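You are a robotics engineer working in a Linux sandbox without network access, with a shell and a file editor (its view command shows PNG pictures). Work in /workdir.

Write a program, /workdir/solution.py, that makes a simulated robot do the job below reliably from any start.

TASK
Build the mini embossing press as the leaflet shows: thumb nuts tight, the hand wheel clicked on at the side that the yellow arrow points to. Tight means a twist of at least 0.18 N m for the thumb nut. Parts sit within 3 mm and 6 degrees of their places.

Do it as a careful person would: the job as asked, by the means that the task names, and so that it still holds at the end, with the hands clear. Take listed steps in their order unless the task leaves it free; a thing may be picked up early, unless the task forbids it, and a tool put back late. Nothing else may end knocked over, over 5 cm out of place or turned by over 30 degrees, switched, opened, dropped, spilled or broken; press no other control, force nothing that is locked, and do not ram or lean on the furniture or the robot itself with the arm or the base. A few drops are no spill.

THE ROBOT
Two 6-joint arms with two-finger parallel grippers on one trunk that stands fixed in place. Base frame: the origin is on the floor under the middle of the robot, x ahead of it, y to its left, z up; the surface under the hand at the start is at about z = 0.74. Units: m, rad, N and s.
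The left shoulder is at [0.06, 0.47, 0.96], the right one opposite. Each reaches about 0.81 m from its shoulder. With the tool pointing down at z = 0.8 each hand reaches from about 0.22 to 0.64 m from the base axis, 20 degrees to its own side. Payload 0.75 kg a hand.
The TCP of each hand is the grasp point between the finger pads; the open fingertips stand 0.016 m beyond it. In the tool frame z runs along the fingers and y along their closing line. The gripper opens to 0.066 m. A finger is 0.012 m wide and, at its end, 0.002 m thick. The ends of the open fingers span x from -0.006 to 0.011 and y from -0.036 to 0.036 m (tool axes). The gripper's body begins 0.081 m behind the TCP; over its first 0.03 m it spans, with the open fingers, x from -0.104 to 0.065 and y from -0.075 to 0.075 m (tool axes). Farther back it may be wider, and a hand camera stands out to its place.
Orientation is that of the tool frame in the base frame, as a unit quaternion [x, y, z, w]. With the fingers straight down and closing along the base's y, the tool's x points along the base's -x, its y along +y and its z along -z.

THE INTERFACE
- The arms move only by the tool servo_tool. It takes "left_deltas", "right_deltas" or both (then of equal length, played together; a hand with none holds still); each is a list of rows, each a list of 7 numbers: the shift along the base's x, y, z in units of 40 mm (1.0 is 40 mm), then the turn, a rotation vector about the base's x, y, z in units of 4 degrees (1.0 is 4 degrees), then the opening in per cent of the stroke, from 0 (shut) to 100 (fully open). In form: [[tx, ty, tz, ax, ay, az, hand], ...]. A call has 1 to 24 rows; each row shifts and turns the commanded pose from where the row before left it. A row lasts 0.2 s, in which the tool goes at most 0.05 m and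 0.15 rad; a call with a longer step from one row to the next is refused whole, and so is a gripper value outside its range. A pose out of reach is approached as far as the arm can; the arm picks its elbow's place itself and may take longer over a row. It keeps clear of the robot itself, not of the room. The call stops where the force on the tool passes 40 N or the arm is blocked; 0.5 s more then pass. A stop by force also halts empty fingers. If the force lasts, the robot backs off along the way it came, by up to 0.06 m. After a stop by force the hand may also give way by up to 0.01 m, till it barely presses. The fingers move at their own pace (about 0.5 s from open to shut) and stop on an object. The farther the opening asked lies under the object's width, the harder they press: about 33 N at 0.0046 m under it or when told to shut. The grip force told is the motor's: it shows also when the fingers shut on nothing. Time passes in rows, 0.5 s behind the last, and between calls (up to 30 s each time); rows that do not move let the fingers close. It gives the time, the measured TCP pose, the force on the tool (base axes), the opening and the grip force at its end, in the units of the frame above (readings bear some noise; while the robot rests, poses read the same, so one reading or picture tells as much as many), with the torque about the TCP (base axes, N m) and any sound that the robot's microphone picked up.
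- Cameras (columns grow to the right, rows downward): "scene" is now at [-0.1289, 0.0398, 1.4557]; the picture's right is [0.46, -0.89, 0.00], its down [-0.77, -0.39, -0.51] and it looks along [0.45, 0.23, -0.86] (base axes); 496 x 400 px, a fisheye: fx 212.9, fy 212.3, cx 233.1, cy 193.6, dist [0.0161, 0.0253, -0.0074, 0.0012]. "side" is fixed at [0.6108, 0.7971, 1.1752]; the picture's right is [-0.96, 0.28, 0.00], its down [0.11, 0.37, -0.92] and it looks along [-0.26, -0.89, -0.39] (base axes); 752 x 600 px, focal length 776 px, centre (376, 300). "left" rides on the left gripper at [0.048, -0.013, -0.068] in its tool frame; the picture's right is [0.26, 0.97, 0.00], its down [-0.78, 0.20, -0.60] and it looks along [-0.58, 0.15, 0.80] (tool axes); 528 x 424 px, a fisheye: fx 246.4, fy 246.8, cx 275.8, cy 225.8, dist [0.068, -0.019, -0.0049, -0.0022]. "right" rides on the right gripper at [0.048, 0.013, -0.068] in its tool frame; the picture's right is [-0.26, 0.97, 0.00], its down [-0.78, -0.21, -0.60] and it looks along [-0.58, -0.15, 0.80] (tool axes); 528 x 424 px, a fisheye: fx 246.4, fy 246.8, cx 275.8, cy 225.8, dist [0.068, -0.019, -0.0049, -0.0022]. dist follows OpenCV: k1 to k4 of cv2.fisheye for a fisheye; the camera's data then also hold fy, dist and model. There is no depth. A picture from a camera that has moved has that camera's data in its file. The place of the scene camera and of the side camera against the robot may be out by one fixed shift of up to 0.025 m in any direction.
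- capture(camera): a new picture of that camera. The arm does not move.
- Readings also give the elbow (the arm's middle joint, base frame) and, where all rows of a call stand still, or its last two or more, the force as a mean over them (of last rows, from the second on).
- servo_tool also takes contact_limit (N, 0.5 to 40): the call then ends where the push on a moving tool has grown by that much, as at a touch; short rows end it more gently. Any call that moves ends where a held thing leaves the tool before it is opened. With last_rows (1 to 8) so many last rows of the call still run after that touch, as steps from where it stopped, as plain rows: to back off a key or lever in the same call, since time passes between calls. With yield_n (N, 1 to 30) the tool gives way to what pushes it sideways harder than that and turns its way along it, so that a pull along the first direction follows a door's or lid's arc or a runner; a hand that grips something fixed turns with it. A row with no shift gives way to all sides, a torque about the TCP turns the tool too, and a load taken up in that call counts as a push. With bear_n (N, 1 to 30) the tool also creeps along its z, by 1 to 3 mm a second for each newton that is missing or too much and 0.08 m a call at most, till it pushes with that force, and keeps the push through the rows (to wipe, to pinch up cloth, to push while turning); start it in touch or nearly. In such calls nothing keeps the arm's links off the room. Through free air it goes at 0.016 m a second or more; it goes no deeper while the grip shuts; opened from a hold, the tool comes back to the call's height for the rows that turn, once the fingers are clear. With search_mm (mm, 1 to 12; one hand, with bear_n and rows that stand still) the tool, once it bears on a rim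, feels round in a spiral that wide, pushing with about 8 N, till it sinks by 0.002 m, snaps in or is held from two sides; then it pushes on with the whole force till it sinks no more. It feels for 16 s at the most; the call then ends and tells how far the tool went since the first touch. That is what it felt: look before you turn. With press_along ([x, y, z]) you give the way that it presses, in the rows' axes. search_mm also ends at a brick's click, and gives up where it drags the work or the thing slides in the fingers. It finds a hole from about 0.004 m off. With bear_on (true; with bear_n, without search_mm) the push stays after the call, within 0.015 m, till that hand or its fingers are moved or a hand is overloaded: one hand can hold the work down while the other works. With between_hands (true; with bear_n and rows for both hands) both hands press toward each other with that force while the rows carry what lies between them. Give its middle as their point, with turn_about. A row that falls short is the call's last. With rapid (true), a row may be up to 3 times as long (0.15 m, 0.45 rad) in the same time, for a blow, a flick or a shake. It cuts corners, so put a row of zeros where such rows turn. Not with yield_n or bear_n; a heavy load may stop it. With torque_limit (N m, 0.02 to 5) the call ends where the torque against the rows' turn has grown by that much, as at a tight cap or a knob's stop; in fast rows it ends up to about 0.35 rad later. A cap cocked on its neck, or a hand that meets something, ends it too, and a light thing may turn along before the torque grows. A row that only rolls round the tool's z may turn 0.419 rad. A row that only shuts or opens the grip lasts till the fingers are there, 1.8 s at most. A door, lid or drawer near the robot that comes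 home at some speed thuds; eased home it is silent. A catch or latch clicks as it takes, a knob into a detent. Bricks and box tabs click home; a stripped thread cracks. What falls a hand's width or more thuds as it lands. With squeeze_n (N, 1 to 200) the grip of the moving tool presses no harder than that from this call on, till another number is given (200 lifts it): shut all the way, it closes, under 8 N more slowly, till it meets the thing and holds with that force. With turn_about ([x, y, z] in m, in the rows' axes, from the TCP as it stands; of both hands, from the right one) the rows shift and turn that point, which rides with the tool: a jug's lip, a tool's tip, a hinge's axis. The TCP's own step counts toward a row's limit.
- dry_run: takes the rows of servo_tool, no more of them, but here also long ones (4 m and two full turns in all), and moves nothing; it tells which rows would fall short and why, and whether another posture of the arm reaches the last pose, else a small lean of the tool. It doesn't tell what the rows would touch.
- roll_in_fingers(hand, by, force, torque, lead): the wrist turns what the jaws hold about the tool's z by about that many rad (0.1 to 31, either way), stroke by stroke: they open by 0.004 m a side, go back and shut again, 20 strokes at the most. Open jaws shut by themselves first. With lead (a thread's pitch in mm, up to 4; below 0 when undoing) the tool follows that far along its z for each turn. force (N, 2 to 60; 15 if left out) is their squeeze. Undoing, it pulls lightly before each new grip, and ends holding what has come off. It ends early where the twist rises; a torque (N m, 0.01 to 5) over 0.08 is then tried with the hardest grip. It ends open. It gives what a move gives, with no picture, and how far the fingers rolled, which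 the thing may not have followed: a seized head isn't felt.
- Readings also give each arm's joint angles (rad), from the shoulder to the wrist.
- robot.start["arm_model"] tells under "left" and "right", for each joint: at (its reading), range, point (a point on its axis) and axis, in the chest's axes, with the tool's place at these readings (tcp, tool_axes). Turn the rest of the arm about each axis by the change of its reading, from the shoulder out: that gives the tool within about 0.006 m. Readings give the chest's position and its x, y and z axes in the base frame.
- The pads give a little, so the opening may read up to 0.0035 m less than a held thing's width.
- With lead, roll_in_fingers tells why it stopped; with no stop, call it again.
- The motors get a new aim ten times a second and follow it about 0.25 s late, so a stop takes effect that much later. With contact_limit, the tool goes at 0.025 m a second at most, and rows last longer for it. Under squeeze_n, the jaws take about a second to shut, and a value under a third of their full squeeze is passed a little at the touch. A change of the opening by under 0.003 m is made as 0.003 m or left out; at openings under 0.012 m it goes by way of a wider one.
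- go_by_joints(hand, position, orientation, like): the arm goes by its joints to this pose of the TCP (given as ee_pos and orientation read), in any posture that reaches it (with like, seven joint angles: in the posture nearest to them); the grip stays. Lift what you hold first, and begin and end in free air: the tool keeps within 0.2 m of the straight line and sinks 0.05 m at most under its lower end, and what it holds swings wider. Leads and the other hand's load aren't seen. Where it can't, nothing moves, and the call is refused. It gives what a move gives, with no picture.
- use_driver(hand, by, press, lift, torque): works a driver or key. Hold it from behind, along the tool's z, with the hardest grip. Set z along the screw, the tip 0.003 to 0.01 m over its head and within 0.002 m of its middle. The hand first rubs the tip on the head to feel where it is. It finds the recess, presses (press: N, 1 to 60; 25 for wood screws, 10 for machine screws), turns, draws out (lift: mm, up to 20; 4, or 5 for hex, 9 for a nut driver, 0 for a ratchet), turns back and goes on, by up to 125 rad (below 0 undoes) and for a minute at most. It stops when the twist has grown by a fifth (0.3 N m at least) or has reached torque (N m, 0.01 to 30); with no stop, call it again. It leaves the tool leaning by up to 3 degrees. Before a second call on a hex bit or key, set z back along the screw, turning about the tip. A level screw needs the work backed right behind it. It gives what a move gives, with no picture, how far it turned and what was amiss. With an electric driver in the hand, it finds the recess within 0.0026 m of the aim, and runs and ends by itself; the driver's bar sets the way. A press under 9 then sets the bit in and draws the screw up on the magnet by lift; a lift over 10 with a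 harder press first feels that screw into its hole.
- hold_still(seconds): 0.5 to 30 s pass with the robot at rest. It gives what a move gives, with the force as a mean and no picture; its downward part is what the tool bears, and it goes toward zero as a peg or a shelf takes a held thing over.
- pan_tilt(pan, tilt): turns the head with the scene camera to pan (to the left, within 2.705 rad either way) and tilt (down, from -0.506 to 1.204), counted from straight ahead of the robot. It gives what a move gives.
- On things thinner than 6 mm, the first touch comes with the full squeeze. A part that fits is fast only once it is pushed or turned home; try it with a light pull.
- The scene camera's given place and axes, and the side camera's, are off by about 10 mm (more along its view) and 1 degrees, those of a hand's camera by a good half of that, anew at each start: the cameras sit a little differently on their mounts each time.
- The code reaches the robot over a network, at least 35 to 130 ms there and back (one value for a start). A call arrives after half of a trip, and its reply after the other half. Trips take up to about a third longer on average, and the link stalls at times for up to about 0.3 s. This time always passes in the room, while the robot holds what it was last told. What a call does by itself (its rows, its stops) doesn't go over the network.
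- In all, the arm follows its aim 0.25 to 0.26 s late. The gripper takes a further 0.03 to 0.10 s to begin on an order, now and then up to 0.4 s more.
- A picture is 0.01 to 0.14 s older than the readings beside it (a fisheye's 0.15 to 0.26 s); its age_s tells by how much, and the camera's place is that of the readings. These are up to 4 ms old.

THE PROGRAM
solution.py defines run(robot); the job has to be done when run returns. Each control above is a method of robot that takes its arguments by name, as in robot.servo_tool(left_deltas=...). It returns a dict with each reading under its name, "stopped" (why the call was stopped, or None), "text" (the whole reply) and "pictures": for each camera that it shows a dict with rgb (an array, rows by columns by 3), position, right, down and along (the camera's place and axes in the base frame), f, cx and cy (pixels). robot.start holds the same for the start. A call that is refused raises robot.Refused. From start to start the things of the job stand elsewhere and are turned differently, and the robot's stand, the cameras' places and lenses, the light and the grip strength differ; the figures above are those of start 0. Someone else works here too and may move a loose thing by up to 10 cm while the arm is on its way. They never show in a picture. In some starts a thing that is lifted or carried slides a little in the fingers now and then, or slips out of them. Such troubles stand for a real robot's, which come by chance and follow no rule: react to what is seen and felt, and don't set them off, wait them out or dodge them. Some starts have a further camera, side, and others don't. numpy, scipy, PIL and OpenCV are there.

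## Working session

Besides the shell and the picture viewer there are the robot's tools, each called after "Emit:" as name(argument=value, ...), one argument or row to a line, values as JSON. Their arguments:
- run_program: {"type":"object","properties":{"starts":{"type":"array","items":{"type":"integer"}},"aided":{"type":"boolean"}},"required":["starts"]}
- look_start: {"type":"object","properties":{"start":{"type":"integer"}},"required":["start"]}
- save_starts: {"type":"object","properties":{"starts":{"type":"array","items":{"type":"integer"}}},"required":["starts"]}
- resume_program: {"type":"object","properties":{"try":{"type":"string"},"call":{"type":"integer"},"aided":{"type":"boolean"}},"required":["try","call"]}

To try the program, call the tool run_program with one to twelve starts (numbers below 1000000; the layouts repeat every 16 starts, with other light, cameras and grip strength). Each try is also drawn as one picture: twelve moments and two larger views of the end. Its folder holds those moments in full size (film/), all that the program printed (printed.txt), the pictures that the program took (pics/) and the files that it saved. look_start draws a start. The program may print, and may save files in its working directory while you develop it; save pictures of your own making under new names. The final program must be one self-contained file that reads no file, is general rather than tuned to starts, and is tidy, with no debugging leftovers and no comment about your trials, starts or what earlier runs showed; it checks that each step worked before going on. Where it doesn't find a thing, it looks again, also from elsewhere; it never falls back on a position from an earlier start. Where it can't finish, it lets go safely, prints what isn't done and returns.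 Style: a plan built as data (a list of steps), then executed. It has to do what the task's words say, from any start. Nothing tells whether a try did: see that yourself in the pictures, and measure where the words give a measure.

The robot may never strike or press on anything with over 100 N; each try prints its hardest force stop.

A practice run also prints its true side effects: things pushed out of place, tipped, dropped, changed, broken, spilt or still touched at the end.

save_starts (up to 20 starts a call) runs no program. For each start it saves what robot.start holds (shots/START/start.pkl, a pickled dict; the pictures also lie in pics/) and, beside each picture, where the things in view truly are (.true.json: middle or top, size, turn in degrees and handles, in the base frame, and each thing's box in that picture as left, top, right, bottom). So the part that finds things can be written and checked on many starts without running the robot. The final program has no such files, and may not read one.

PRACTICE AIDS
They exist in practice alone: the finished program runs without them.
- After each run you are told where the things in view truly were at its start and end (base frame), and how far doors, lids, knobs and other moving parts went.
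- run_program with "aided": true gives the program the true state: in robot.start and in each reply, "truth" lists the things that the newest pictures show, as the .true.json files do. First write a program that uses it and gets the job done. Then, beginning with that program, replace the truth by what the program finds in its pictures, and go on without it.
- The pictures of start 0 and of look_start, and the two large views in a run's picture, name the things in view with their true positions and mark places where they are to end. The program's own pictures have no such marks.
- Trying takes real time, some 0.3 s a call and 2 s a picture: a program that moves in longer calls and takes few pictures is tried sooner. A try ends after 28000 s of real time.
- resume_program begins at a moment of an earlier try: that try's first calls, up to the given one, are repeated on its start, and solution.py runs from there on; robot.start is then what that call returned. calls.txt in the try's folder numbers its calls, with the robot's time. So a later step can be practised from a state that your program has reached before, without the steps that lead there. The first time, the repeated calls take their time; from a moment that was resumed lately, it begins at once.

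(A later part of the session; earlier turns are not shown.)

```bash
cd /workdir; cat src/a_geometry.py src/b_shapes.py
```

```text
import collections
import functools
import itertools

import cv2
import numpy as np
from scipy.spatial import cKDTree
from scipy.spatial.transform import Rotation

MM = 0.001
DEG = np.pi / 180
X, Y, Z = np.eye(3)
HANDS = ("left", "right")
BOARD_TOP = 0.749
TABLE_TOP = 0.740


# ---------------------------------------------------------------- rigid motions

def unit(v):
    v = np.asarray(v, float)
    return v / (np.linalg.norm(v, axis=-1, keepdims=True) + 1e-12)


def cross(a, b):
    return a[..., [1, 2, 0]] * b[..., [2, 0, 1]] - a[..., [2, 0, 1]] * b[..., [1, 2, 0]]


def dot(a, b):
    return (a * b).sum(-1)


def rot(v):
    """Rotation matrix of a rotation vector."""
    return cv2.Rodrigues(np.array(v, float))[0]


def rotvec(R):
    return Rotation.from_matrix(R).as_rotvec()


def pose(p=(0, 0, 0), R=None):
    T = np.eye(4)
    T[:3, 3] = p
    if R is not None:
        T[:3, :3] = R
    return T


def inv(T):
    return pose(-T[:3, 3] @ T[:3, :3], T[:3, :3].T)


def apply(T, points):
    return points @ T[:3, :3].T + T[:3, 3]


def shifted(T, shift):
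    return pose(T[:3, 3] + shift, T[:3, :3])


def nudged(T, step):
    """T shifted by step[:3] and turned about its own origin by step[3:], in world axes."""
    return pose(T[:3, 3] + step[:3], rot(step[3:]) @ T[:3, :3])


def between(A, B):
    """The step that nudges A into B."""
    return np.r_[B[:3, 3] - A[:3, 3], rotvec(B[:3, :3] @ A[:3, :3].T)]


def apart(A, B):
    """Distance and angle between two poses."""
    step = between(A, B)
    return np.linalg.norm(step[:3]), np.linalg.norm(step[3:])


def angle(a, b):
    return np.arccos(np.clip(dot(unit(a), unit(b)), -1, 1))


def turn_to(a, b):
    """The smallest rotation that takes direction a to direction b."""
    axis = cross(unit(a), unit(b))
    if np.linalg.norm(axis) < 1e-9:
        axis = cross(unit(a), np.eye(3)[np.argmin(np.abs(a))])
    return rot(unit(axis) * angle(a, b))


def sigmas(shift, turn):
    """Information matrix of a pose known to `shift` metres and `turn` radians."""
    return np.diag(1 / np.r_[np.ones(3) * shift, np.ones(3) * turn] ** 2)


# ---------------------------------------------------------------- shapes

OUTER, ROUND, MARK, BLIND = range(4)
PLANES = 14


class Shape:
    """A rigid body, described in millimetres: sampled edges to look for in pictures,
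    and convex solids that hide and bump into other things.

    An edge sample has a point on the axis of its fillet, a tangent, the normals of
    the two faces that meet there, the fillet's radius and the colour it belongs to."""

    def __init__(self, colour, spacing=2.5):
        self.colour, self.spacing = colour, spacing
        self.samples, self.solids = [], []

    def line(self, a, b, n1, n2, radius=0.0, kind=OUTER, colour=None):
        a, b, n1, n2 = (np.array(v, float) for v in (a, b, n1, n2))
        length = np.linalg.norm(b - a)
        count = max(1, int(length / self.spacing + 0.377))
        inset = (n1 + n2) * radius / (1 + dot(n1, n2)) if kind == OUTER else 0
        for t in (np.arange(count) + 0.5) / count:
            self.samples.append([*(a + (b - a) * t - inset), *unit(b - a), *n1, *n2, radius,
                                 length / count, kind, COLOURS.index(colour or self.colour)])

    def solid(self, normals, offsets, centre, reach):
        pad = PLANES - len(offsets)
        self.solids.append((np.pad(np.array(normals, float), ((0, pad), (0, 0)), "edge"),
                            np.pad(np.array(offsets, float), (0, pad), "edge"), centre, reach))

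    def block(self, low, high):
        low, high = np.array(low, float), np.array(high, float)
        self.solid(np.r_[np.eye(3), -np.eye(3)], np.r_[high, -low], (low + high) / 2,
                   np.linalg.norm(high - low) / 2)

    def prism(self, corners, axis, low, high, radius=0.0, kind=OUTER):
        """Edges of an extruded outline, given anticlockwise about the axis."""
        up, u, v = np.roll(np.eye(3), -axis, 0)
        points = [a * u + b * v for a, b in corners]
        ahead = points[1:] + points[:1]
        faces = [unit(cross(b - a, up)) for a, b in zip(points, ahead)]
        for a, b, face, before in zip(points, ahead, faces, faces[-1:] + faces[:-1]):
            trim = unit(b - a) * min(radius, np.linalg.norm(b - a) / 4)
            self.line(a + trim + up * low, b - trim + up * low, face, -up, radius, kind)
            self.line(a + trim + up * high, b - trim + up * high, face, up, radius, kind)
            if dot(face, before) < 0.5:
                convex = dot(cross(before, face), up) > 0
                self.line(a + up * (low + radius), a + up * (high - radius), before, face,
                          radius * convex, kind)

    def box(self, low, high, radius=0.0, kind=OUTER):
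        (x0, y0, z0), (x1, y1, z1) = low, high
        self.prism([(x0, y0), (x1, y0), (x1, y1), (x0, y1)], 2, z0, z1, radius, kind)
        self.block(low, high)

    def taper(self, low, high):
        """The solid between two level rectangles, each given as (z, x0, x1, y0, y1)."""
        a, b = (np.array([(x0, y0, z), (x1, y0, z), (x1, y1, z), (x0, y1, z)], float)
                for z, x0, x1, y0, y1 in (low, high))
        faces = unit(cross(np.roll(a, -1, 0) - a, b - a))
        for k in range(4):
            self.line(a[k], b[k], faces[k - 1], faces[k], kind=BLIND)
            self.line(b[k - 1], b[k], faces[k - 1], Z, kind=BLIND)
        centre = (a.mean(0) + b.mean(0)) / 2
        self.solid([*faces, Z, -Z], [*dot(faces, a), high[0], -low[0]], centre,
                   np.linalg.norm(np.r_[a, b] - centre, axis=1).max())

    def circle(self, centre, up, size, radius=0.0, kind=OUTER, colour=None):
        """The rim of a round face that looks along `up`, or a ring marked on that face."""
        centre, up = np.array(centre, float), np.array(up, float)
        u = unit(cross(up, np.eye(3)[np.argmin(np.abs(up))]))
        v = cross(up, u)
        count = max(12, int(2 * np.pi * size / self.spacing + 0.377))
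        for a in np.arange(count) * 2 * np.pi / count:
            out = u * np.cos(a) + v * np.sin(a)
            half = cross(up, out) * np.pi * size / count
            point = centre + out * size
            self.line(point - half, point + half, up if kind == MARK else out, up, radius, kind, colour)

    def rod(self, a, b, size, radius=0.0, ends=(True, True), colour=None):
        a, b = np.array(a, float), np.array(b, float)
        up = unit(b - a)
        for side in (X, -X):
            self.line(a + up * radius, b - up * radius, side, side, size, ROUND, colour)
        for centre, face, wanted in zip((a, b), (-up, up), ends):
            if wanted:
                self.circle(centre, face, size, radius, OUTER, colour)
        u = unit(cross(up, np.eye(3)[np.argmin(np.abs(up))]))
        sides = [rot(up * k * np.pi / 6) @ u for k in range(12)]
        self.solid(sides + [up, -up], [dot(n, a) + size * 0.97 for n in sides] + [dot(up, b), -dot(up, a)],
                   (a + b) / 2, np.hypot(size, np.linalg.norm(b - a) / 2))

    def done(self):
        s = np.array(self.samples)
        self.point, self.tangent, self.n1, self.n2 = s[:, :3] * MM, s[:, 3:6], s[:, 6:9], s[:, 9:12]
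        self.radius, self.length = s[:, 12] * MM, s[:, 13] * MM
        self.kind, self.paint = s[:, 14].astype(int), s[:, 15].astype(int)
        normals, offsets, centres, reaches = (np.array(v) for v in zip(*self.solids))
        self.convex = Solids(normals, offsets * MM, centres * MM, reaches * MM)
        hard = (self.kind != MARK) & (self.radius < 6 * MM)
        self.hull, self.girth = self.point[hard], self.radius[hard]
        self.middle = (self.hull.min(0) + self.hull.max(0)) / 2
        self.reach = (np.linalg.norm(self.hull - self.middle, axis=1) + self.girth).max()
        return self


class Solids:
    """A set of convex solids, each a list of planes with a sphere round it."""

    def __init__(self, normals, offsets, centres, reaches):
        self.normals, self.offsets, self.centres, self.reaches = normals, offsets, centres, reaches

    def moved(self, T, grow=0.0):
        normals = self.normals @ T[:3, :3].T
        return Solids(normals, self.offsets + normals @ T[:3, 3] + grow,
                      apply(T, self.centres), self.reaches + 2 * grow)

    @staticmethod
    def joined(sets):
        return Solids(*(np.concatenate([getattr(s, field) for s in sets])
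                        for field in ("normals", "offsets", "centres", "reaches")))

    def hit(self, eye, points):
        """For the ray from eye to each point, the share of its length at which it first meets a solid."""
        rays, to = points - eye, self.centres - eye
        along = unit(rays) @ to.T
        i, j = np.nonzero((dot(to, to) - along ** 2 < self.reaches ** 2) & (along > -self.reaches))
        slope = np.einsum("pkd,pd->pk", self.normals[j], rays[i])
        slope[np.abs(slope) < 1e-12] = 1e-12
        t = (self.offsets - self.normals @ eye)[j] / slope
        enter = np.where(slope < 0, t, 0).max(1, initial=0)
        leave = np.where(slope > 0, t, np.inf).min(1, initial=np.inf)
        first = np.full(len(points), np.inf)
        np.minimum.at(first, i, np.where(enter < leave, enter, np.inf))
        return first

    def contain(self, points):
        return (np.einsum("skd,...d->...sk", self.normals, points) <= self.offsets).all(-1).any(-1)

    def distance(self, points, girth, limit):
        """The least distance from the points (balls of that girth) to the solids, at most limit."""
        girth = np.broadcast_to(girth, len(points))
        gap2 = dot(points, points)[:, None] - 2 * points @ self.centres.T + dot(self.centres, self.centres)
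        i, j = np.nonzero(gap2 < (self.reaches + limit + girth[:, None]) ** 2)
        outside = np.einsum("pkd,pd->pk", self.normals[j], points[i]) - self.offsets[j]
        return (outside.max(1, initial=-1) - girth[i]).min(initial=limit)
# ---------------------------------------------------------------- the parts, in millimetres

# Each colour as logarithms of red / green, blue / green and brightness, against the grey board:
# their means, their spreads and their correlations.
PALETTE = {
    "teal": ((-0.70, 0.01, -0.40), (0.096, 0.022, 0.26), (-0.21, -0.18, 0.12)),
    "cream": ((0.01, -0.09, 0.17), (0.066, 0.032, 0.22), (-0.75, -0.65, 0.54)),
    "brass": ((0.26, -0.90, -0.66), (0.090, 0.220, 0.31), (-0.70, -0.74, 0.52)),
    "pink": ((0.69, 0.26, -0.35), (0.110, 0.058, 0.36), (0.55, -0.45, 0.10)),
    "black": ((0.04, 0.00, -1.05), (0.038, 0.025, 0.33), (0.10, -0.14, -0.10)),
    "steel": ((0.04, 0.00, -0.18), (0.169, 0.024, 0.33), (0.19, -0.39, -0.03)),
    "yellow": ((0.05, -0.84, 0.01), (0.059, 0.143, 0.20), (-0.77, -0.34, 0.37)),
    "wood": ((0.18, -0.31, -0.10), (0.054, 0.041, 0.24), (-0.66, -0.61, 0.49)),
    "board": ((0.00, 0.00, 0.07), (0.021, 0.012, 0.17), (0.20, -0.28, -0.14)),
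    "wall": ((0.86, 0.11, -0.64), (0.063, 0.032, 0.24), (-0.20, -0.55, 0.24)),
}
COLOURS = list(PALETTE)
SIDES = (-1, 1)
STUDS = [(i * 27, j * 48) for j in SIDES for i in SIDES]
STUD_TOP = 95.3


def rounded(x, y, r):
    """Outline of a rectangle with round corners."""
    return [(sx * (x - r) + r * np.cos(a), sy * (y - r) + r * np.sin(a))
            for k, (sx, sy) in enumerate(((1, 1), (-1, 1), (-1, -1), (1, -1)))
            for a in (k + np.linspace(0, 1, 5)) * np.pi / 2]


def board_shape():
    """Origin on top, in the middle."""
    s = Shape("board", 8)
    s.box((-160, -330, -9), (160, 330, 0))
    return s.done()


def furniture_shape():
    """The table and the beam that carries the arms, in the robot's frame."""
    s = Shape("wood", 5000)
    s.box((150, -1000, 700), (1200, 1000, TABLE_TOP / MM))
    s.box((-200, -700, 700), (150, 700, 900))
    return s.done()


def cradles_shape():
    """The wooden rails on the board, in the board's frame."""
    s = Shape("wood", 4)
    for side in SIDES:
        for x, y, dx, dy, height in ((85, -160 + side * 26, 35, 4, 17), (-101 + side * 17, 195, 3, 30, 7),
                                     (-101 + side * 17, -185, 3, 30, 7), (-25 + side * 25, -273, 3, 14, 9)):
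            s.box((x - dx, y - dy, 0), (x + dx, y + dy, height))
    return s.done()


def leaflet_shape():
    s = Shape("cream", 10)
    s.box((0, -210, 0), (1, 210, 297))
    return s.done()


def base_shape():
    """Origin on top of the plate. The arrow points along -y."""
    s = Shape("teal", 4)
    s.prism(rounded(86, 68, 10), 2, -15.5, 0, 1.5)
    s.block((-85, -67, -15.5), (85, 67, 0))
    for x, y in STUDS:
        s.rod((x, y, 0), (x, y, STUD_TOP - 1), 3, 0, (True, False), "steel")
        s.circle((x, y, STUD_TOP), Z, 3, 1.2, colour="steel")
    for x in (-65, -33, 33, 65):
        s.rod((x, 0, 0), (x, 0, 16), 4, 1.2, colour="steel")
    arrow = [(5.1, -33.8), (5.1, -47.8), (12.6, -47.8), (0, -63.1), (-12.6, -47.8), (-5.1, -47.8), (-5.1, -33.8)]
    for a, b in zip(arrow, arrow[1:] + arrow[:1]):
        s.line((a[0] - 63, a[1], 0), (b[0] - 63, b[1], 0), Z, Z, 0, MARK, "yellow")
    return s.done()


def frame_shape():
    s = Shape("teal", 3)
    x, y, z, slot, floor = 36.9, 9.1, 78, 6.44, 14
    s.prism([(0, -x), (z, -x), (z, -slot), (floor, -slot), (floor, slot), (z, slot), (z, x), (0, x)], 1, -y, y, 1)
    s.block((-x, -y, 0), (-slot, y, z))
    s.block((slot, -y, 0), (x, y, z))
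    s.block((-slot, -y, 0), (slot, y, floor))
    for side in SIDES:
        s.circle((side * 27, 0, z), Z, 3.65, kind=MARK)
        s.circle((side * 27, 0, 0), -Z, 3.65, kind=MARK)
    return s.done()


def block_shape():
    s = Shape("brass", 1.8)
    s.box((-5.85, -9.55, -12.25), (5.85, 9.55, 12.25), 0.6)
    s.box((-10.3, 9.55, -8.2), (10.3, 11.96, 8.2), 0.6)
    s.box((-10.3, -11.96, -8.2), (10.3, -9.55, 8.2), 0.6)
    return s.done()


def bed_shape():
    s = Shape("cream", 3)
    s.box((-29, -26, 0), (29, 26, 35.7), 2)
    for side in SIDES:
        s.circle((side * 16, 0, 35.7), Z, 4.5, kind=MARK)
        s.circle((side * 16, 0, 0), -Z, 4.5, kind=MARK)
    return s.done()


def roller_shape(colour, shafts, spigot=None):
    s = Shape(colour)
    s.rod(-Y * 33.7, Y * 33.7, 16, 0.7)
    for side, end in zip((-Y, Y), shafts):
        s.rod(side * 33.7, side * 38, 8.5, 0.3, (False, True), "steel")
        s.rod(side * 38, side * end, 5.92, 0.4, (False, True), "steel")
    if spigot:
        s.rod(-Y * shafts[0], -Y * spigot, 4.35, 0.5, (False, True))
    return s.done()


def bridge_shape():
    s = Shape("cream", 3)
    s.prism(rounded(37.2, 58.3, 5.4), 2, 0, 10, 1.2)
    s.block((-37.2, -58.3, 0), (37.2, 58.3, 10))
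    s.box((-6.6, -14.9, 7), (6.6, 14.9, 24.7), 2)
    for side in SIDES:
        s.box((-5.65, side * 48 - 7.7, -19), (5.65, side * 48 + 7.7, 2), 0.7)
    for x, y in STUDS:
        s.circle((x, y, 10), Z, 3.6, kind=MARK)
        s.circle((x, y, 0), -Z, 3.6, kind=MARK)
    return s.done()


def nut_shape():
    s = Shape("pink", 2)
    s.rod(-Z * 7.3, Z * 7.3, 12.7, 0.5)
    for side in (Z, -Z):
        s.circle(side * 7.3, side, 2.95, kind=MARK)
    return s.done()


def wheel_shape():
    """Origin at the mouth of the bore, which opens towards +y."""
    s = Shape("pink")
    s.rod(-Y * 28, -Y * 8.1, 26.7, 0.5)
    s.rod(-Y * 8.1, 0 * Y, 11, 0.5, (False, True))
    s.circle(0 * Y, Y, 4.76, kind=MARK)
    return s.done()


def finger_shape():
    """The finger on the tool's +y side, with the gripper shut."""
    s = Shape("black", 4)
    cuts = ((16, -1, 9.5, 0, 2), (0, -6.5, 12, 1.7, 9), (-20, -14, 16, 3.7, 17), (-38, -21, 22, 5.1, 25.5),
            (-52, -26, 30, 6.1, 27), (-74, -22, 22, 7.5, 27))
    for end, root in zip(cuts, cuts[1:]):
        s.taper(root, end)
    return s.done()


def palm_shape():
    """The left gripper behind its fingers; the right one is its mirror image."""
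    s = Shape("black", 12)
    for low, high in (((-19, -76, -98), (19, 76, -74)), ((-38, -22, -132), (14, 22, -86)),
                      ((-114, -23, -135), (-38, 23, -95)), ((19, -29, -92), (62, -3, -72)),
                      ((-42, -42, -230), (42, 42, -132))):
        s.box(low, high)
    return s.done()


def forearm_shape():
    """Origin at the wrist, x away from the elbow."""
    s = Shape("black", 25)
    s.box((-330, -38, -38), (35, 38, 38))
    return s.done()


SHAPES = dict(furniture=furniture_shape(), board=board_shape(), cradles=cradles_shape(), leaflet=leaflet_shape(), base=base_shape(),
              frame=frame_shape(), block=block_shape(), bed=bed_shape(), rubber=roller_shape("black", (56, 56)),
              steel=roller_shape("steel", (63.6, 56), 76.2), bridge=bridge_shape(), nut=nut_shape(),
              wheel=wheel_shape(), finger=finger_shape(), palm=palm_shape(), forearm=forearm_shape())
```

```bash
cd /workdir; cat src/c_vision.py
```

```text
# ---------------------------------------------------------------- pictures

USUAL_GREY = np.array([175.0, 158, 155])


def tones(rgb, grey):
    logs = np.log((rgb / grey * 170 + 8) / 178)
    return np.stack([logs[..., 0] - logs[..., 1], logs[..., 2] - logs[..., 1], logs.mean(-1)], -1)


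def told_camera(picture):
    axes = np.array([picture["right"], picture["down"], picture["along"]]).T
    return pose(picture["position"], Rotation.from_matrix(axes).as_matrix())


class View:
    """One picture with the camera's lens, and its pose T as far as it is known."""

    size = 6

    def __init__(self, picture, arm=None):
        self.image = picture["rgb"].astype(np.float32)
        self.smooth = cv2.GaussianBlur(self.image, (0, 0), 0.8)
        self.focal = np.array([picture["f"], picture.get("fy", picture["f"])])
        self.centre = np.array([picture["cx"], picture["cy"]])
        self.dist = picture.get("dist") if picture.get("model") == "fisheye" else None
        lit = cv2.morphologyEx((self.smooth.max(2) > 9).astype(np.uint8), cv2.MORPH_OPEN, np.ones((5, 5)))
        disc = cv2.fillConvexPoly(np.zeros_like(lit), cv2.convexHull(cv2.findNonZero(lit)), 1)
        self.valid = cv2.erode(disc, np.ones((9, 9)), borderValue=0) > 0
        self.T, self.arm, self.hiders = told_camera(picture), arm, []
        self.info = sigmas(0.2 * MM, 0.05 * DEG)
        if arm:
            self.q = arm.joints(self.T @ inv(arm.mount))
            self.T = arm.camera(self.q)
        self.sort_colours(arm.grey if arm else USUAL_GREY)

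    def sort_colours(self, grey):
        """Work out how likely each pixel is to show each colour of the palette."""
        seen, odds = tones(self.smooth, grey.astype(np.float32)), []
        for mean, spread, (a, b, c) in PALETTE.values():
            root = np.linalg.cholesky(np.array([[1, a, b], [a, 1, c], [b, c, 1]]) * np.outer(spread, spread))
            off = cv2.transform(seen, np.linalg.solve(root, np.c_[np.eye(3), np.negative(mean)]))
            odds.append((1 + dot(off, off) / 8) ** -5.5 / np.float32(np.linalg.det(root)))
        self.odds = np.stack([(255 * p).astype(np.uint8) for p in odds / sum(odds)], -1)

    def tie(self):
        """How far the view is from where its arm's readings put it."""
        return between(self.arm.camera(self.q), self.T), [(self, np.eye(6)), (self.arm, -self.arm.sway(self.q))]

    def move(self, step):
        self.T = nudged(self.T, step)

    def bent(self, theta):
        if self.dist is None:
            return np.tan(theta)
        k, t2 = self.dist, theta * theta
        return theta * (1 + t2 * (k[0] + t2 * (k[1] + t2 * (k[2] + t2 * k[3]))))

    def pixels(self, local):
        off = np.hypot(local[..., 0], local[..., 1]) + 1e-12
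        theta = np.arctan2(off, local[..., 2])
        bent = np.where(theta < 1.35, self.bent(np.minimum(theta, 1.35)), 10)
        return local[..., :2] * (bent / off)[..., None] * self.focal + self.centre

    def project(self, points):
        return self.pixels((points - self.T[:3, 3]) @ self.T[:3, :3])

    def rays(self, pixels):
        """Unit rays through the pixels, in the camera's axes."""
        flat = (pixels - self.centre) / self.focal
        off = np.linalg.norm(flat, axis=-1) + 1e-12
        table = np.linspace(0, 1.35, 600)
        theta = np.interp(off, self.bent(table), table)
        return np.concatenate([flat * (np.sin(theta) / off)[..., None], np.cos(theta)[..., None]], -1)

    def cell(self, pixels):
        """Row and column of the nearest pixel in the picture."""
        u = np.clip(pixels, 0, np.array(self.valid.shape[::-1]) - 1).round().astype(int)
        return u[..., 1], u[..., 0]

    def sees(self, points, others=()):
        """Which of the points are in the picture, with nothing in front of them."""
        seen = self.valid[self.cell(self.project(points))]
        hiders = self.hiders + [other.solids(0.3 * MM) for other in others]
        if hiders:
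            seen[seen] = Solids.joined(hiders).hit(self.T[:3, 3], points[seen]) > 1
        return seen

    def sample(self, pixels):
        u = pixels.astype(np.float32)
        return cv2.remap(self.image, u[..., 0], u[..., 1], cv2.INTER_LINEAR, borderMode=cv2.BORDER_REPLICATE)

    def chance(self, pixels, paint):
        """How likely the pixels are to show those colours."""
        return self.odds[(*self.cell(pixels), paint)] / 255


class Body:
    """A shape at a pose T. In a fit it is tied to `prior` as strongly as `info` says, and takes its riders along."""

    size = 6

    def __init__(self, kind, T, info=None):
        self.kind, self.shape, self.T, self.prior, self.info = kind, SHAPES[kind], T, T, info
        self.carrier, self.riders = None, []

    def loosen(self, shift, turn):
        self.prior, self.info = self.T, sigmas(shift, turn)
        return self

    def tie(self):
        return between(self.prior, self.T), [(self, np.eye(6))]

    def put(self, T):
        for rider in self.riders:
            rider.T = T @ inv(self.T) @ rider.T
        self.T = T

    def move(self, step):
        self.put(nudged(self.T, step))

    def ride(self, carrier):
        if self.carrier:
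            self.carrier.riders.remove(self)
        self.carrier = carrier
        if carrier:
            carrier.riders.append(self)

    def solids(self, grow=0.0):
        return self.shape.convex.moved(self.T, grow)

    def hull(self):
        return apply(self.T, self.shape.hull)

    def middle(self):
        return apply(self.T, self.shape.middle)


def outline(view, body):
    """The edge samples of a body that face the camera: their numbers, their places
    in the body's frame, their outward directions and whether they lie on its silhouette."""
    s = body.shape
    sight = s.point - apply(inv(body.T), view.T[:3, 3])
    look = unit(sight)
    face1, face2 = -dot(s.n1, look), -dot(s.n2, look)
    side = cross(s.tangent, look)
    slant = np.linalg.norm(side, axis=1)
    side /= slant[:, None] + 1e-9
    rod = s.kind == ROUND
    ridge = unit(s.n1 + s.n2)
    side *= np.where(rod, s.n1[:, 0], np.sign(dot(side, ridge)))[:, None]
    sine = np.clip(s.radius / (np.linalg.norm(sight, axis=1) * slant + 1e-9), 0, 0.9)[:, None]
    side = side * np.sqrt(1 - sine ** 2) - unit(look - s.tangent * dot(look, s.tangent)[:, None]) * sine
    rim = ((face1 > 0) != (face2 > 0)) | rod
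    crease = np.minimum(face1, face2) > np.where(s.kind == MARK, 0.25, 0.12)
    k = np.nonzero((rim | crease) & (slant > 0.25) & (s.kind != BLIND))[0]
    out = np.where(rim[:, None], side, ridge)[k]
    return k, s.point[k] + out * s.radius[k, None], out, rim[k]


class Edges:
    """The edges of one body as seen in one view."""

    def __init__(self, view, body, others=()):
        self.view, self.body = view, body
        k, place, out, rim = outline(view, body)
        world, eye = apply(body.T, place), view.T[:3, 3]
        lifted = world + out @ body.T[:3, :3].T * 0.5 * MM
        keep = body.solids(-0.25 * MM).hit(eye, lifted) > 1
        facing = keep.sum()
        keep &= view.sees(lifted + unit(eye - lifted) * 1.5 * MM, [other for other in others if other is not body])
        self.hidden = facing - keep.sum()
        self.k, self.place, self.out, self.rim = k[keep], place[keep], out[keep], rim[keep]
        self.weight = self.strength = self.share = self.offset = np.zeros(len(self.k))

    def search(self, reach):
        """Look across each predicted edge for the nearest good edge in the picture."""
        view, s, k = self.view, self.body.shape, self.k
        if not len(k):
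            return
        R = self.body.T[:3, :3]
        world = apply(self.body.T, self.place)
        self.pixels = pixels = view.project(world)
        run = view.project(world + s.tangent[k] @ R.T * s.length[k, None]) - pixels
        along = unit(run)
        across = along[:, ::-1] * [1, -1]
        across *= np.where(dot(across, view.project(world + self.out @ R.T * MM) - pixels) < 0, -1, 1)[:, None]
        pitch = 0.5 if reach <= 6 else 1.0
        lead = int(1 / pitch)
        steps = np.arange(-reach - 1 - pitch, reach + 1 + 1.5 * pitch, pitch)
        line = pixels[:, None] + across[:, None] * steps[:, None]
        profile = sum(view.sample(line + along[:, None] * t) for t in (-1.2, 0, 1.2)) / 3
        rise = profile[:, 2 * lead:] - profile[:, :-2 * lead]
        level = profile[:, lead:-lead].mean(2) + 30
        slope = np.sqrt(dot(rise, rise) / 3 + dot(rise, rise) - rise.sum(2) ** 2 / 3)
        left, peak, right = slope[:, :-2], slope[:, 1:-1], slope[:, 2:]
        steps, line = steps[lead + 1:-lead - 1], line[:, lead + 1:-lead - 1]
        contrast = (peak / level[:, 1:-1]) ** 2
        paint = s.paint[k, None]
        inner, outer = (view.chance(line + across[:, None] * t, paint) for t in (-2, 2))
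        fits = np.where(self.rim[:, None], (0.1 + 0.9 * inner) * (1 - 0.4 * outer),
                        0.6 * (0.1 + 0.9 * np.maximum(inner, outer)))
        fits = np.where(paint == COLOURS.index("steel"), 0.7, fits)
        good = contrast / (contrast + 0.06 ** 2) * contrast ** 0.15 * fits * ((peak >= left) & (peak > right))
        best = (good / (1 + (steps / (0.6 * reach)) ** 2)).argmax(1)
        at = np.arange(len(k)), best
        bend = np.minimum(left[at] - 2 * peak[at] + right[at], -1e-6)
        self.offset = steps[best] + pitch * np.clip(0.5 * (left[at] - right[at]) / bend, -0.5, 0.5)
        found = pixels + across * self.offset[:, None]
        self.found = found
        self.plane = unit(cross(view.rays(found), view.rays(found + along / 2)))
        sharp = self.rim | (s.kind[k] == MARK)
        self.share = np.minimum(np.linalg.norm(run, axis=1) / 4, 1) \
            * np.where(sharp, 1, np.where(s.radius[k] > 0.8 * MM, 0.05, 0.25))
        self.strength = np.minimum(good[at] / 0.3, 1)
        self.weight = self.share * self.strength

    def errors(self):
        """Distances in pixels from the edges found, and how they change as the points move."""
        world = apply(self.body.T, self.place)
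        sight = world - self.view.T[:3, 3]
        slope = self.plane @ self.view.T[:3, :3].T * (self.view.focal[0] / np.linalg.norm(sight, axis=1))[:, None]
        return dot(slope, sight), slope, world

    def support(self):
        """How much of the expected outline is there, how much was expected, and how much is hidden."""
        if not len(self.k):
            return 0.0, 0.0, 0.0
        return ((self.weight / (1 + (self.errors()[0] / 1.2) ** 4)).sum(), self.share.sum(),
                self.hidden * self.share.mean())


def settle(sightings, free, scale):
    """One robust Gauss-Newton step of the free views, bodies and arms."""
    ends = np.cumsum([thing.size for thing in free])
    slot = {thing: slice(end - thing.size, end) for thing, end in zip(free, ends)}
    H, g = np.zeros((ends[-1],) * 2), np.zeros(ends[-1])

    def add(error, weighted, parts):
        parts = [(slot[thing], J) for thing, J in parts if thing in slot]
        for own, J in parts:
            left = weighted(J.T)
            g[own] += left @ error
            for other, K in parts:
                H[own, other] += left @ K

    for thing in free:
        error, parts = thing.tie()
        add(error, lambda Jt: Jt @ thing.info, parts)
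    for seen in sightings:
        if len(seen.k):
            error, slope, world = seen.errors()
            weight = seen.weight / (1 + (error / scale) ** 2) ** 2 / max(0.6, scale / 2) ** 2
            add(error, lambda Jt: Jt * weight,
                [(thing, sign * np.hstack([slope, cross(world - thing.T[:3, 3], slope)]))
                 for thing, sign in ((seen.body, 1), (seen.body.carrier, 1), (seen.view, -1)) if thing in slot])
    step = -np.linalg.solve(H, g)
    for thing in free:
        thing.move(step[slot[thing]])


def fit(views, bodies, free, reaches, others=()):
    """Move the free views, bodies and arms until the bodies' edges match the pictures."""
    for reach in reaches:
        sightings = [Edges(view, body, others) for view in views for body in bodies]
        for seen in sightings:
            seen.search(reach)
        for scale in (0.7, 0.4, 0.3):
            settle(sightings, free, max(reach * scale, 0.9))
    return sightings


def match(sightings, body=None):
    """The share of the expected edges that are there, counted cautiously when few are in view."""
    found, expected, hidden = sum((np.array(seen.support()) for seen in sightings if body in (None, seen.body)),
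                                  np.zeros(3))
    return found / max(expected + 3, 0.25 * hidden)
```

```bash
cd /workdir; cat src/d_arm.py src/e_hand.py
```

```text
# ---------------------------------------------------------------- one arm's geometry

TOOL_AT_ZERO = np.array([[0.0, 0, 1], [0, 1, 0], [-1, 0, 0]])
DOWN = np.diag([-1.0, 1, -1])
ERROR_SIGMAS = np.r_[[0.01, 0.01, 0.01, 0.06, 0.06, 0.02], [0.025, 0.025, 0.012], [0.005, 0.005, 0.08],
                     [0.008] * 3, [0.008] * 3]


def about(axis, a):
    """Rotation matrices about a coordinate axis, for an angle or an array of them."""
    a = np.asarray(a, float)
    R = np.zeros(a.shape + (3, 3))
    i, j = (axis + 1) % 3, (axis + 2) % 3
    R[..., axis, axis] = 1
    R[..., i, i] = R[..., j, j] = np.cos(a)
    R[..., j, i] = np.sin(a)
    R[..., i, j] = -np.sin(a)
    return R


def told_pose(reply, hand):
    return pose(reply[hand + "_ee_pos"], Rotation.from_quat(reply[hand + "_orientation"]).as_matrix())


class Arm:
    """Six joints: waist, shoulder, elbow, and a wrist that rolls, pitches and rolls.

    `chain` and `joints` convert between joint angles and the pose that the robot tells.
    `tool` and `solve` do the same for the true pose in the world, using `error`: the joints'
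    offsets, a shift and turn of the arm's foot, and a shift and turn of the camera on its mount.
    These are learnt from the pictures of the survey."""

    size = len(ERROR_SIGMAS)
    info = np.diag(1 / ERROR_SIGMAS ** 2)

    def __init__(self, start, hand):
        model = start["arm_model"][hand]
        used = [i for i, (low, high) in enumerate(model["range"]) if high > low]
        points = np.array(model["point"])[used]
        self.limits = np.array(model["range"])[used]
        self.sense = np.sign(model["axis"][used[0]][2])
        self.shoulder = points[1] + start["chest position"]
        upper = points[2] - points[1]
        self.upper, self.fore = np.linalg.norm(upper), np.linalg.norm(points[4] - points[2])
        self.hand = np.linalg.norm(model["tcp"] - points[4])
        heading = about(2, self.sense * model["at"][used[0]]) @ X
        self.crook = np.arctan2(upper @ heading, upper[2]) - model["at"][used[1]]
        self.mount = inv(told_pose(start, hand)) @ told_camera(start["pictures"][hand])
        self.error = np.zeros(self.size)
        self.grey = USUAL_GREY

    def chain(self, q, places=False):
        waist = about(2, self.sense * q[0])
        fore = waist @ about(1, q[1] + q[2] - np.pi / 2)
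        rolled = fore @ about(0, self.sense * q[3])
        R = rolled @ about(1, q[4]) @ about(0, self.sense * q[5]) @ TOOL_AT_ZERO
        elbow = self.shoulder + waist @ about(1, q[1] + self.crook) @ Z * self.upper
        wrist = elbow + fore[:, 0] * self.fore
        T = pose(wrist + R[:, 2] * self.hand, R)
        if not places:
            return T
        axes = np.array([Z * self.sense, waist[:, 1], waist[:, 1], fore[:, 0] * self.sense,
                         rolled[:, 1], R[:, 2] * self.sense])
        return T, np.array([self.shoulder, self.shoulder, elbow, wrist, wrist, wrist]), axes

    def jacobian(self, q):
        T, places, axes = self.chain(q, True)
        return np.vstack([cross(axes, T[:3, 3] - places).T, axes.T])

    def joints(self, T):
        """Joint angles for one told pose or many, elbow up and wrist pitched down; NaN out of reach."""
        R = T[..., :3, :3]
        wrist = T[..., :3, 3] - R[..., 2] * self.hand - self.shoulder
        heading = np.arctan2(wrist[..., 1], wrist[..., 0])
        span = np.linalg.norm(wrist, axis=-1)
        with np.errstate(invalid="ignore"):
            lift = np.arccos((span ** 2 + self.upper ** 2 - self.fore ** 2) / (2 * span * self.upper))
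            bend = np.arccos((span ** 2 - self.upper ** 2 - self.fore ** 2) / (2 * self.upper * self.fore))
        lean = np.arccos(wrist[..., 2] / span) - lift
        fore = about(2, heading) @ about(1, lean + bend - np.pi / 2)
        W = np.swapaxes(fore, -1, -2) @ R @ TOOL_AT_ZERO.T
        return np.stack([self.sense * heading, lean - self.crook, bend + self.crook,
                         self.sense * np.arctan2(W[..., 1, 0], -W[..., 2, 0]),
                         np.arccos(np.clip(W[..., 0, 0], -1, 1)),
                         self.sense * np.arctan2(W[..., 0, 1], W[..., 0, 2])], -1)

    def foot(self, error):
        R = rot(error[9:12])
        return pose(self.shoulder + error[6:9] - R @ self.shoulder, R)

    def tool(self, q, error=None):
        error = self.error if error is None else error
        return self.foot(error) @ self.chain(q + error[:6])

    def solve(self, T):
        return self.joints(inv(self.foot(self.error)) @ T) - self.error[:6]

    def eye(self, error=None):
        """The camera's pose in the tool's frame."""
        return nudged(self.mount, (self.error if error is None else error)[12:])

    def camera(self, q, error=None):
        return self.tool(q, error) @ self.eye(error)

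    def comfort(self, q):
        """How far (rad) the joints are from their stops, a straight elbow and a straight wrist."""
        room = np.minimum(q - self.limits[:, 0], self.limits[:, 1] - q).min(-1)
        room = np.minimum(room, np.minimum(q[..., 2] - self.crook - 0.35, q[..., 4] - 0.2))
        return np.nan_to_num(np.minimum(room, 1.75 - np.abs(q[..., 3])), nan=-1)

    def sway(self, q):
        """How the camera's pose changes with `error`."""
        foot = self.foot(self.error)
        _, places, axes = self.chain(q + self.error[:6], True)
        places, axes, at = apply(foot, places), axes @ foot[:3, :3].T, self.camera(q)[:3, 3]
        J = np.zeros((6, self.size))
        J[:, :6] = np.vstack([cross(axes, at - places).T, axes.T])
        J[:, 6:12] = np.eye(6)
        J[:3, 9:12] = cross(np.eye(3), at - places[0]).T
        J[:3, 12:15] = J[3:, 15:] = self.tool(q)[:3, :3]
        return J

    def tie(self):
        return self.error, [(self, np.eye(self.size))]

    def move(self, step):
        self.error = self.error + step
# ---------------------------------------------------------------- driving one arm

DEAD_BAND = np.array([2.0, 14.0, 5.5, 2.5, 3.5, 2.5]) * 1e-3
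STIFFNESS = np.array([45.0, 265, 227, 10, 37, 10])
SAG = 0.045
OPEN = 66 * MM
ROW_SHIFT, ROW_TURN = 0.048, 0.145
MIRROR = np.diag([1.0, -1, 1, 1])


def eased(rows):
    """Shares of a way at the end of each row, for a move that would take that many rows at full speed."""
    speeds = np.r_[0.5, np.ones(int(rows)), 0.6, 0.25]
    return np.cumsum(speeds) / speeds.sum()


class Bulk:
    """Several bodies taken as one, to tell clearances."""

    def __init__(self, bodies):
        self.solids = Solids.joined([body.solids() for body in bodies])
        self.points = np.concatenate([body.hull() for body in bodies])
        self.girth = np.concatenate([body.shape.girth for body in bodies])

    def clearance(self, other, T, limit):
        """The gap between this bulk and another placed at T, at most limit."""
        return min(self.solids.distance(apply(T, other.points), other.girth, limit),
                   other.solids.distance(apply(inv(T), self.points), self.girth, limit))


class Hand(Arm):
    """An arm with its gripper, and what has been asked of them.

    `q` is where the joints are and `want` where they should be. The motors are sent to `aim`,
    which leads `want` by the sag and by `slack`, the part of the friction's dead band taken up."""

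    def __init__(self, start, name):
        super().__init__(start, name)
        self.name = name
        self.read(start)
        self.want = self.q
        self.slack = np.zeros(6)
        self.aim = self.q - self.sag(self.q)
        self.opening = OPEN
        self.side = 1 if name == "left" else -1
        self.load = None
        self.grasp = self.width = None

    def read(self, reply):
        self.q = self.joints(told_pose(reply, self.name))
        self.gap = reply[self.name + "_finger_gap"]
        self.twist = np.array(reply[self.name + "_moment"])

    @property
    def T(self):
        return self.tool(self.q)

    def carry(self):
        if self.load:
            self.load.put(self.T @ self.grasp)

    def gripper(self, T, gap):
        """The two fingers and the palm, with the tool at T."""
        out = pose(Y * gap / 2)
        return [Body("finger", T @ out), Body("finger", T @ MIRROR @ out),
                Body("palm", T if self.side > 0 else T @ MIRROR)]

    @functools.lru_cache(None)
    def bulk(self, gap):
        return Bulk(self.gripper(np.eye(4), gap))

    def forearm(self, q):
        """The forearm's pose."""
        _, places, axes = self.chain(q + self.error[:6], True)
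        along = axes[3] * self.sense
        return self.foot(self.error) @ pose(places[3], np.c_[along, axes[1], cross(along, axes[1])])

    def bodies(self):
        return self.gripper(self.T, self.gap) + [Body("forearm", self.forearm(self.q))]

    def sag(self, q):
        reach = np.linalg.norm((self.chain(q)[:3, 3] - self.shoulder)[:2])
        return np.array([0, SAG * reach, 0, 0, 0, 0])

    def rows_to(self, aim):
        """Rows that take the command to these joint angles."""
        step = between(self.chain(self.aim), self.chain(aim))
        self.aim = aim
        count = int(max(np.linalg.norm(step[:3]) / ROW_SHIFT, np.linalg.norm(step[3:]) / ROW_TURN)) + 1
        row = np.r_[step[:3] / 0.04, step[3:] / (4 * DEG)] / count
        return [row.tolist() + [float(100 * np.clip(self.opening / OPEN, 0, 1))]] * count

    def rows(self, path):
        """Rows that lead the joints along the path, crossing the dead band where a joint turns back."""
        rows = []
        for q in path:
            step = q - self.want
            slack = np.where(np.abs(step) > 2e-4, np.sign(step) * DEAD_BAND, self.slack)
            rows += self.rows_to(self.aim + step + slack - self.slack - self.sag(q) + self.sag(self.want))
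            self.want, self.slack = q, slack
        return rows

    def easing(self):
        """Rows that take all strain off the joints without moving them."""
        aim = self.aim + self.q - self.want - self.slack
        self.want, self.slack = self.q, np.zeros(6)
        return self.rows_to(aim)

    def forget_aim(self):
        """After a stop the robot commands the pose that it has."""
        self.want, self.slack, self.aim = self.q, np.zeros(6), self.q

    def give(self, q, force, torque=(0, 0, 0)):
        """How far the joints must be asked beyond q for the tool to push and twist that hard."""
        return self.jacobian(q).T @ np.r_[force, torque] / STIFFNESS

    def trim(self, miss, lever, tolerance):
        """The joint step that best makes up for a small miss of the point at `lever` from the TCP.
        A joint that would have to turn back is used only if that is worth its uncertain dead band."""
        J = self.jacobian(self.q + self.error[:6])
        J[:3] += cross(J[3:].T, lever).T
        J, miss = J / tolerance[:, None], miss / tolerance
        best, least = np.zeros(6), miss @ miss
        for used in itertools.product((0, 1), repeat=5):
            K = J * np.r_[1, used]
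            step = np.linalg.solve(K.T @ K + np.eye(6) / 0.03 ** 2, K.T @ miss)
            doubt = (0.15 * np.abs(np.sign(step) * DEAD_BAND - self.slack) + 3e-4) * (step != 0)
            cost = ((J @ step - miss) ** 2).sum() + ((J * doubt) ** 2).sum()
            if cost < least:
                best, least = step, cost
        return best

    def swing(self, start, end, shift=0.034, turn=0.12):
        """A path from one posture to another, straight in joint space and gentle at its ends."""
        marks = [self.chain(start + (end - start) * t) for t in np.linspace(0, 1, 7)]
        moves = np.array([apart(a, b) for a, b in zip(marks, marks[1:])])
        return [start + (end - start) * t for t in eased((moves / [shift, turn]).max() * 6)]

    def line(self, start, end, shift=0.008, turn=0.06):
        """A path of the true tool from one pose to another, straight in space."""
        step = between(start, end)
        rows = max(np.linalg.norm(step[:3]) / shift, np.linalg.norm(step[3:]) / turn)
        return list(self.solve(np.array([nudged(start, step * t) for t in eased(rows)])))

    def leaning(self, x, y, z, heading, tilt):
        """Poses whose camera looks along `heading` and whose fingers lean away from the shoulder."""
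        x, y, z, heading, tilt = np.broadcast_arrays(x, y, z, heading, tilt)
        out = np.arctan2(y - self.shoulder[1], x - self.shoulder[0])
        T = np.tile(np.eye(4), x.shape + (1, 1))
        T[..., :3, :3] = about(2, out) @ about(1, -tilt) @ about(2, heading - out) @ DOWN
        T[..., :3, 3] = np.stack([x, y, z], -1)
        return T
```

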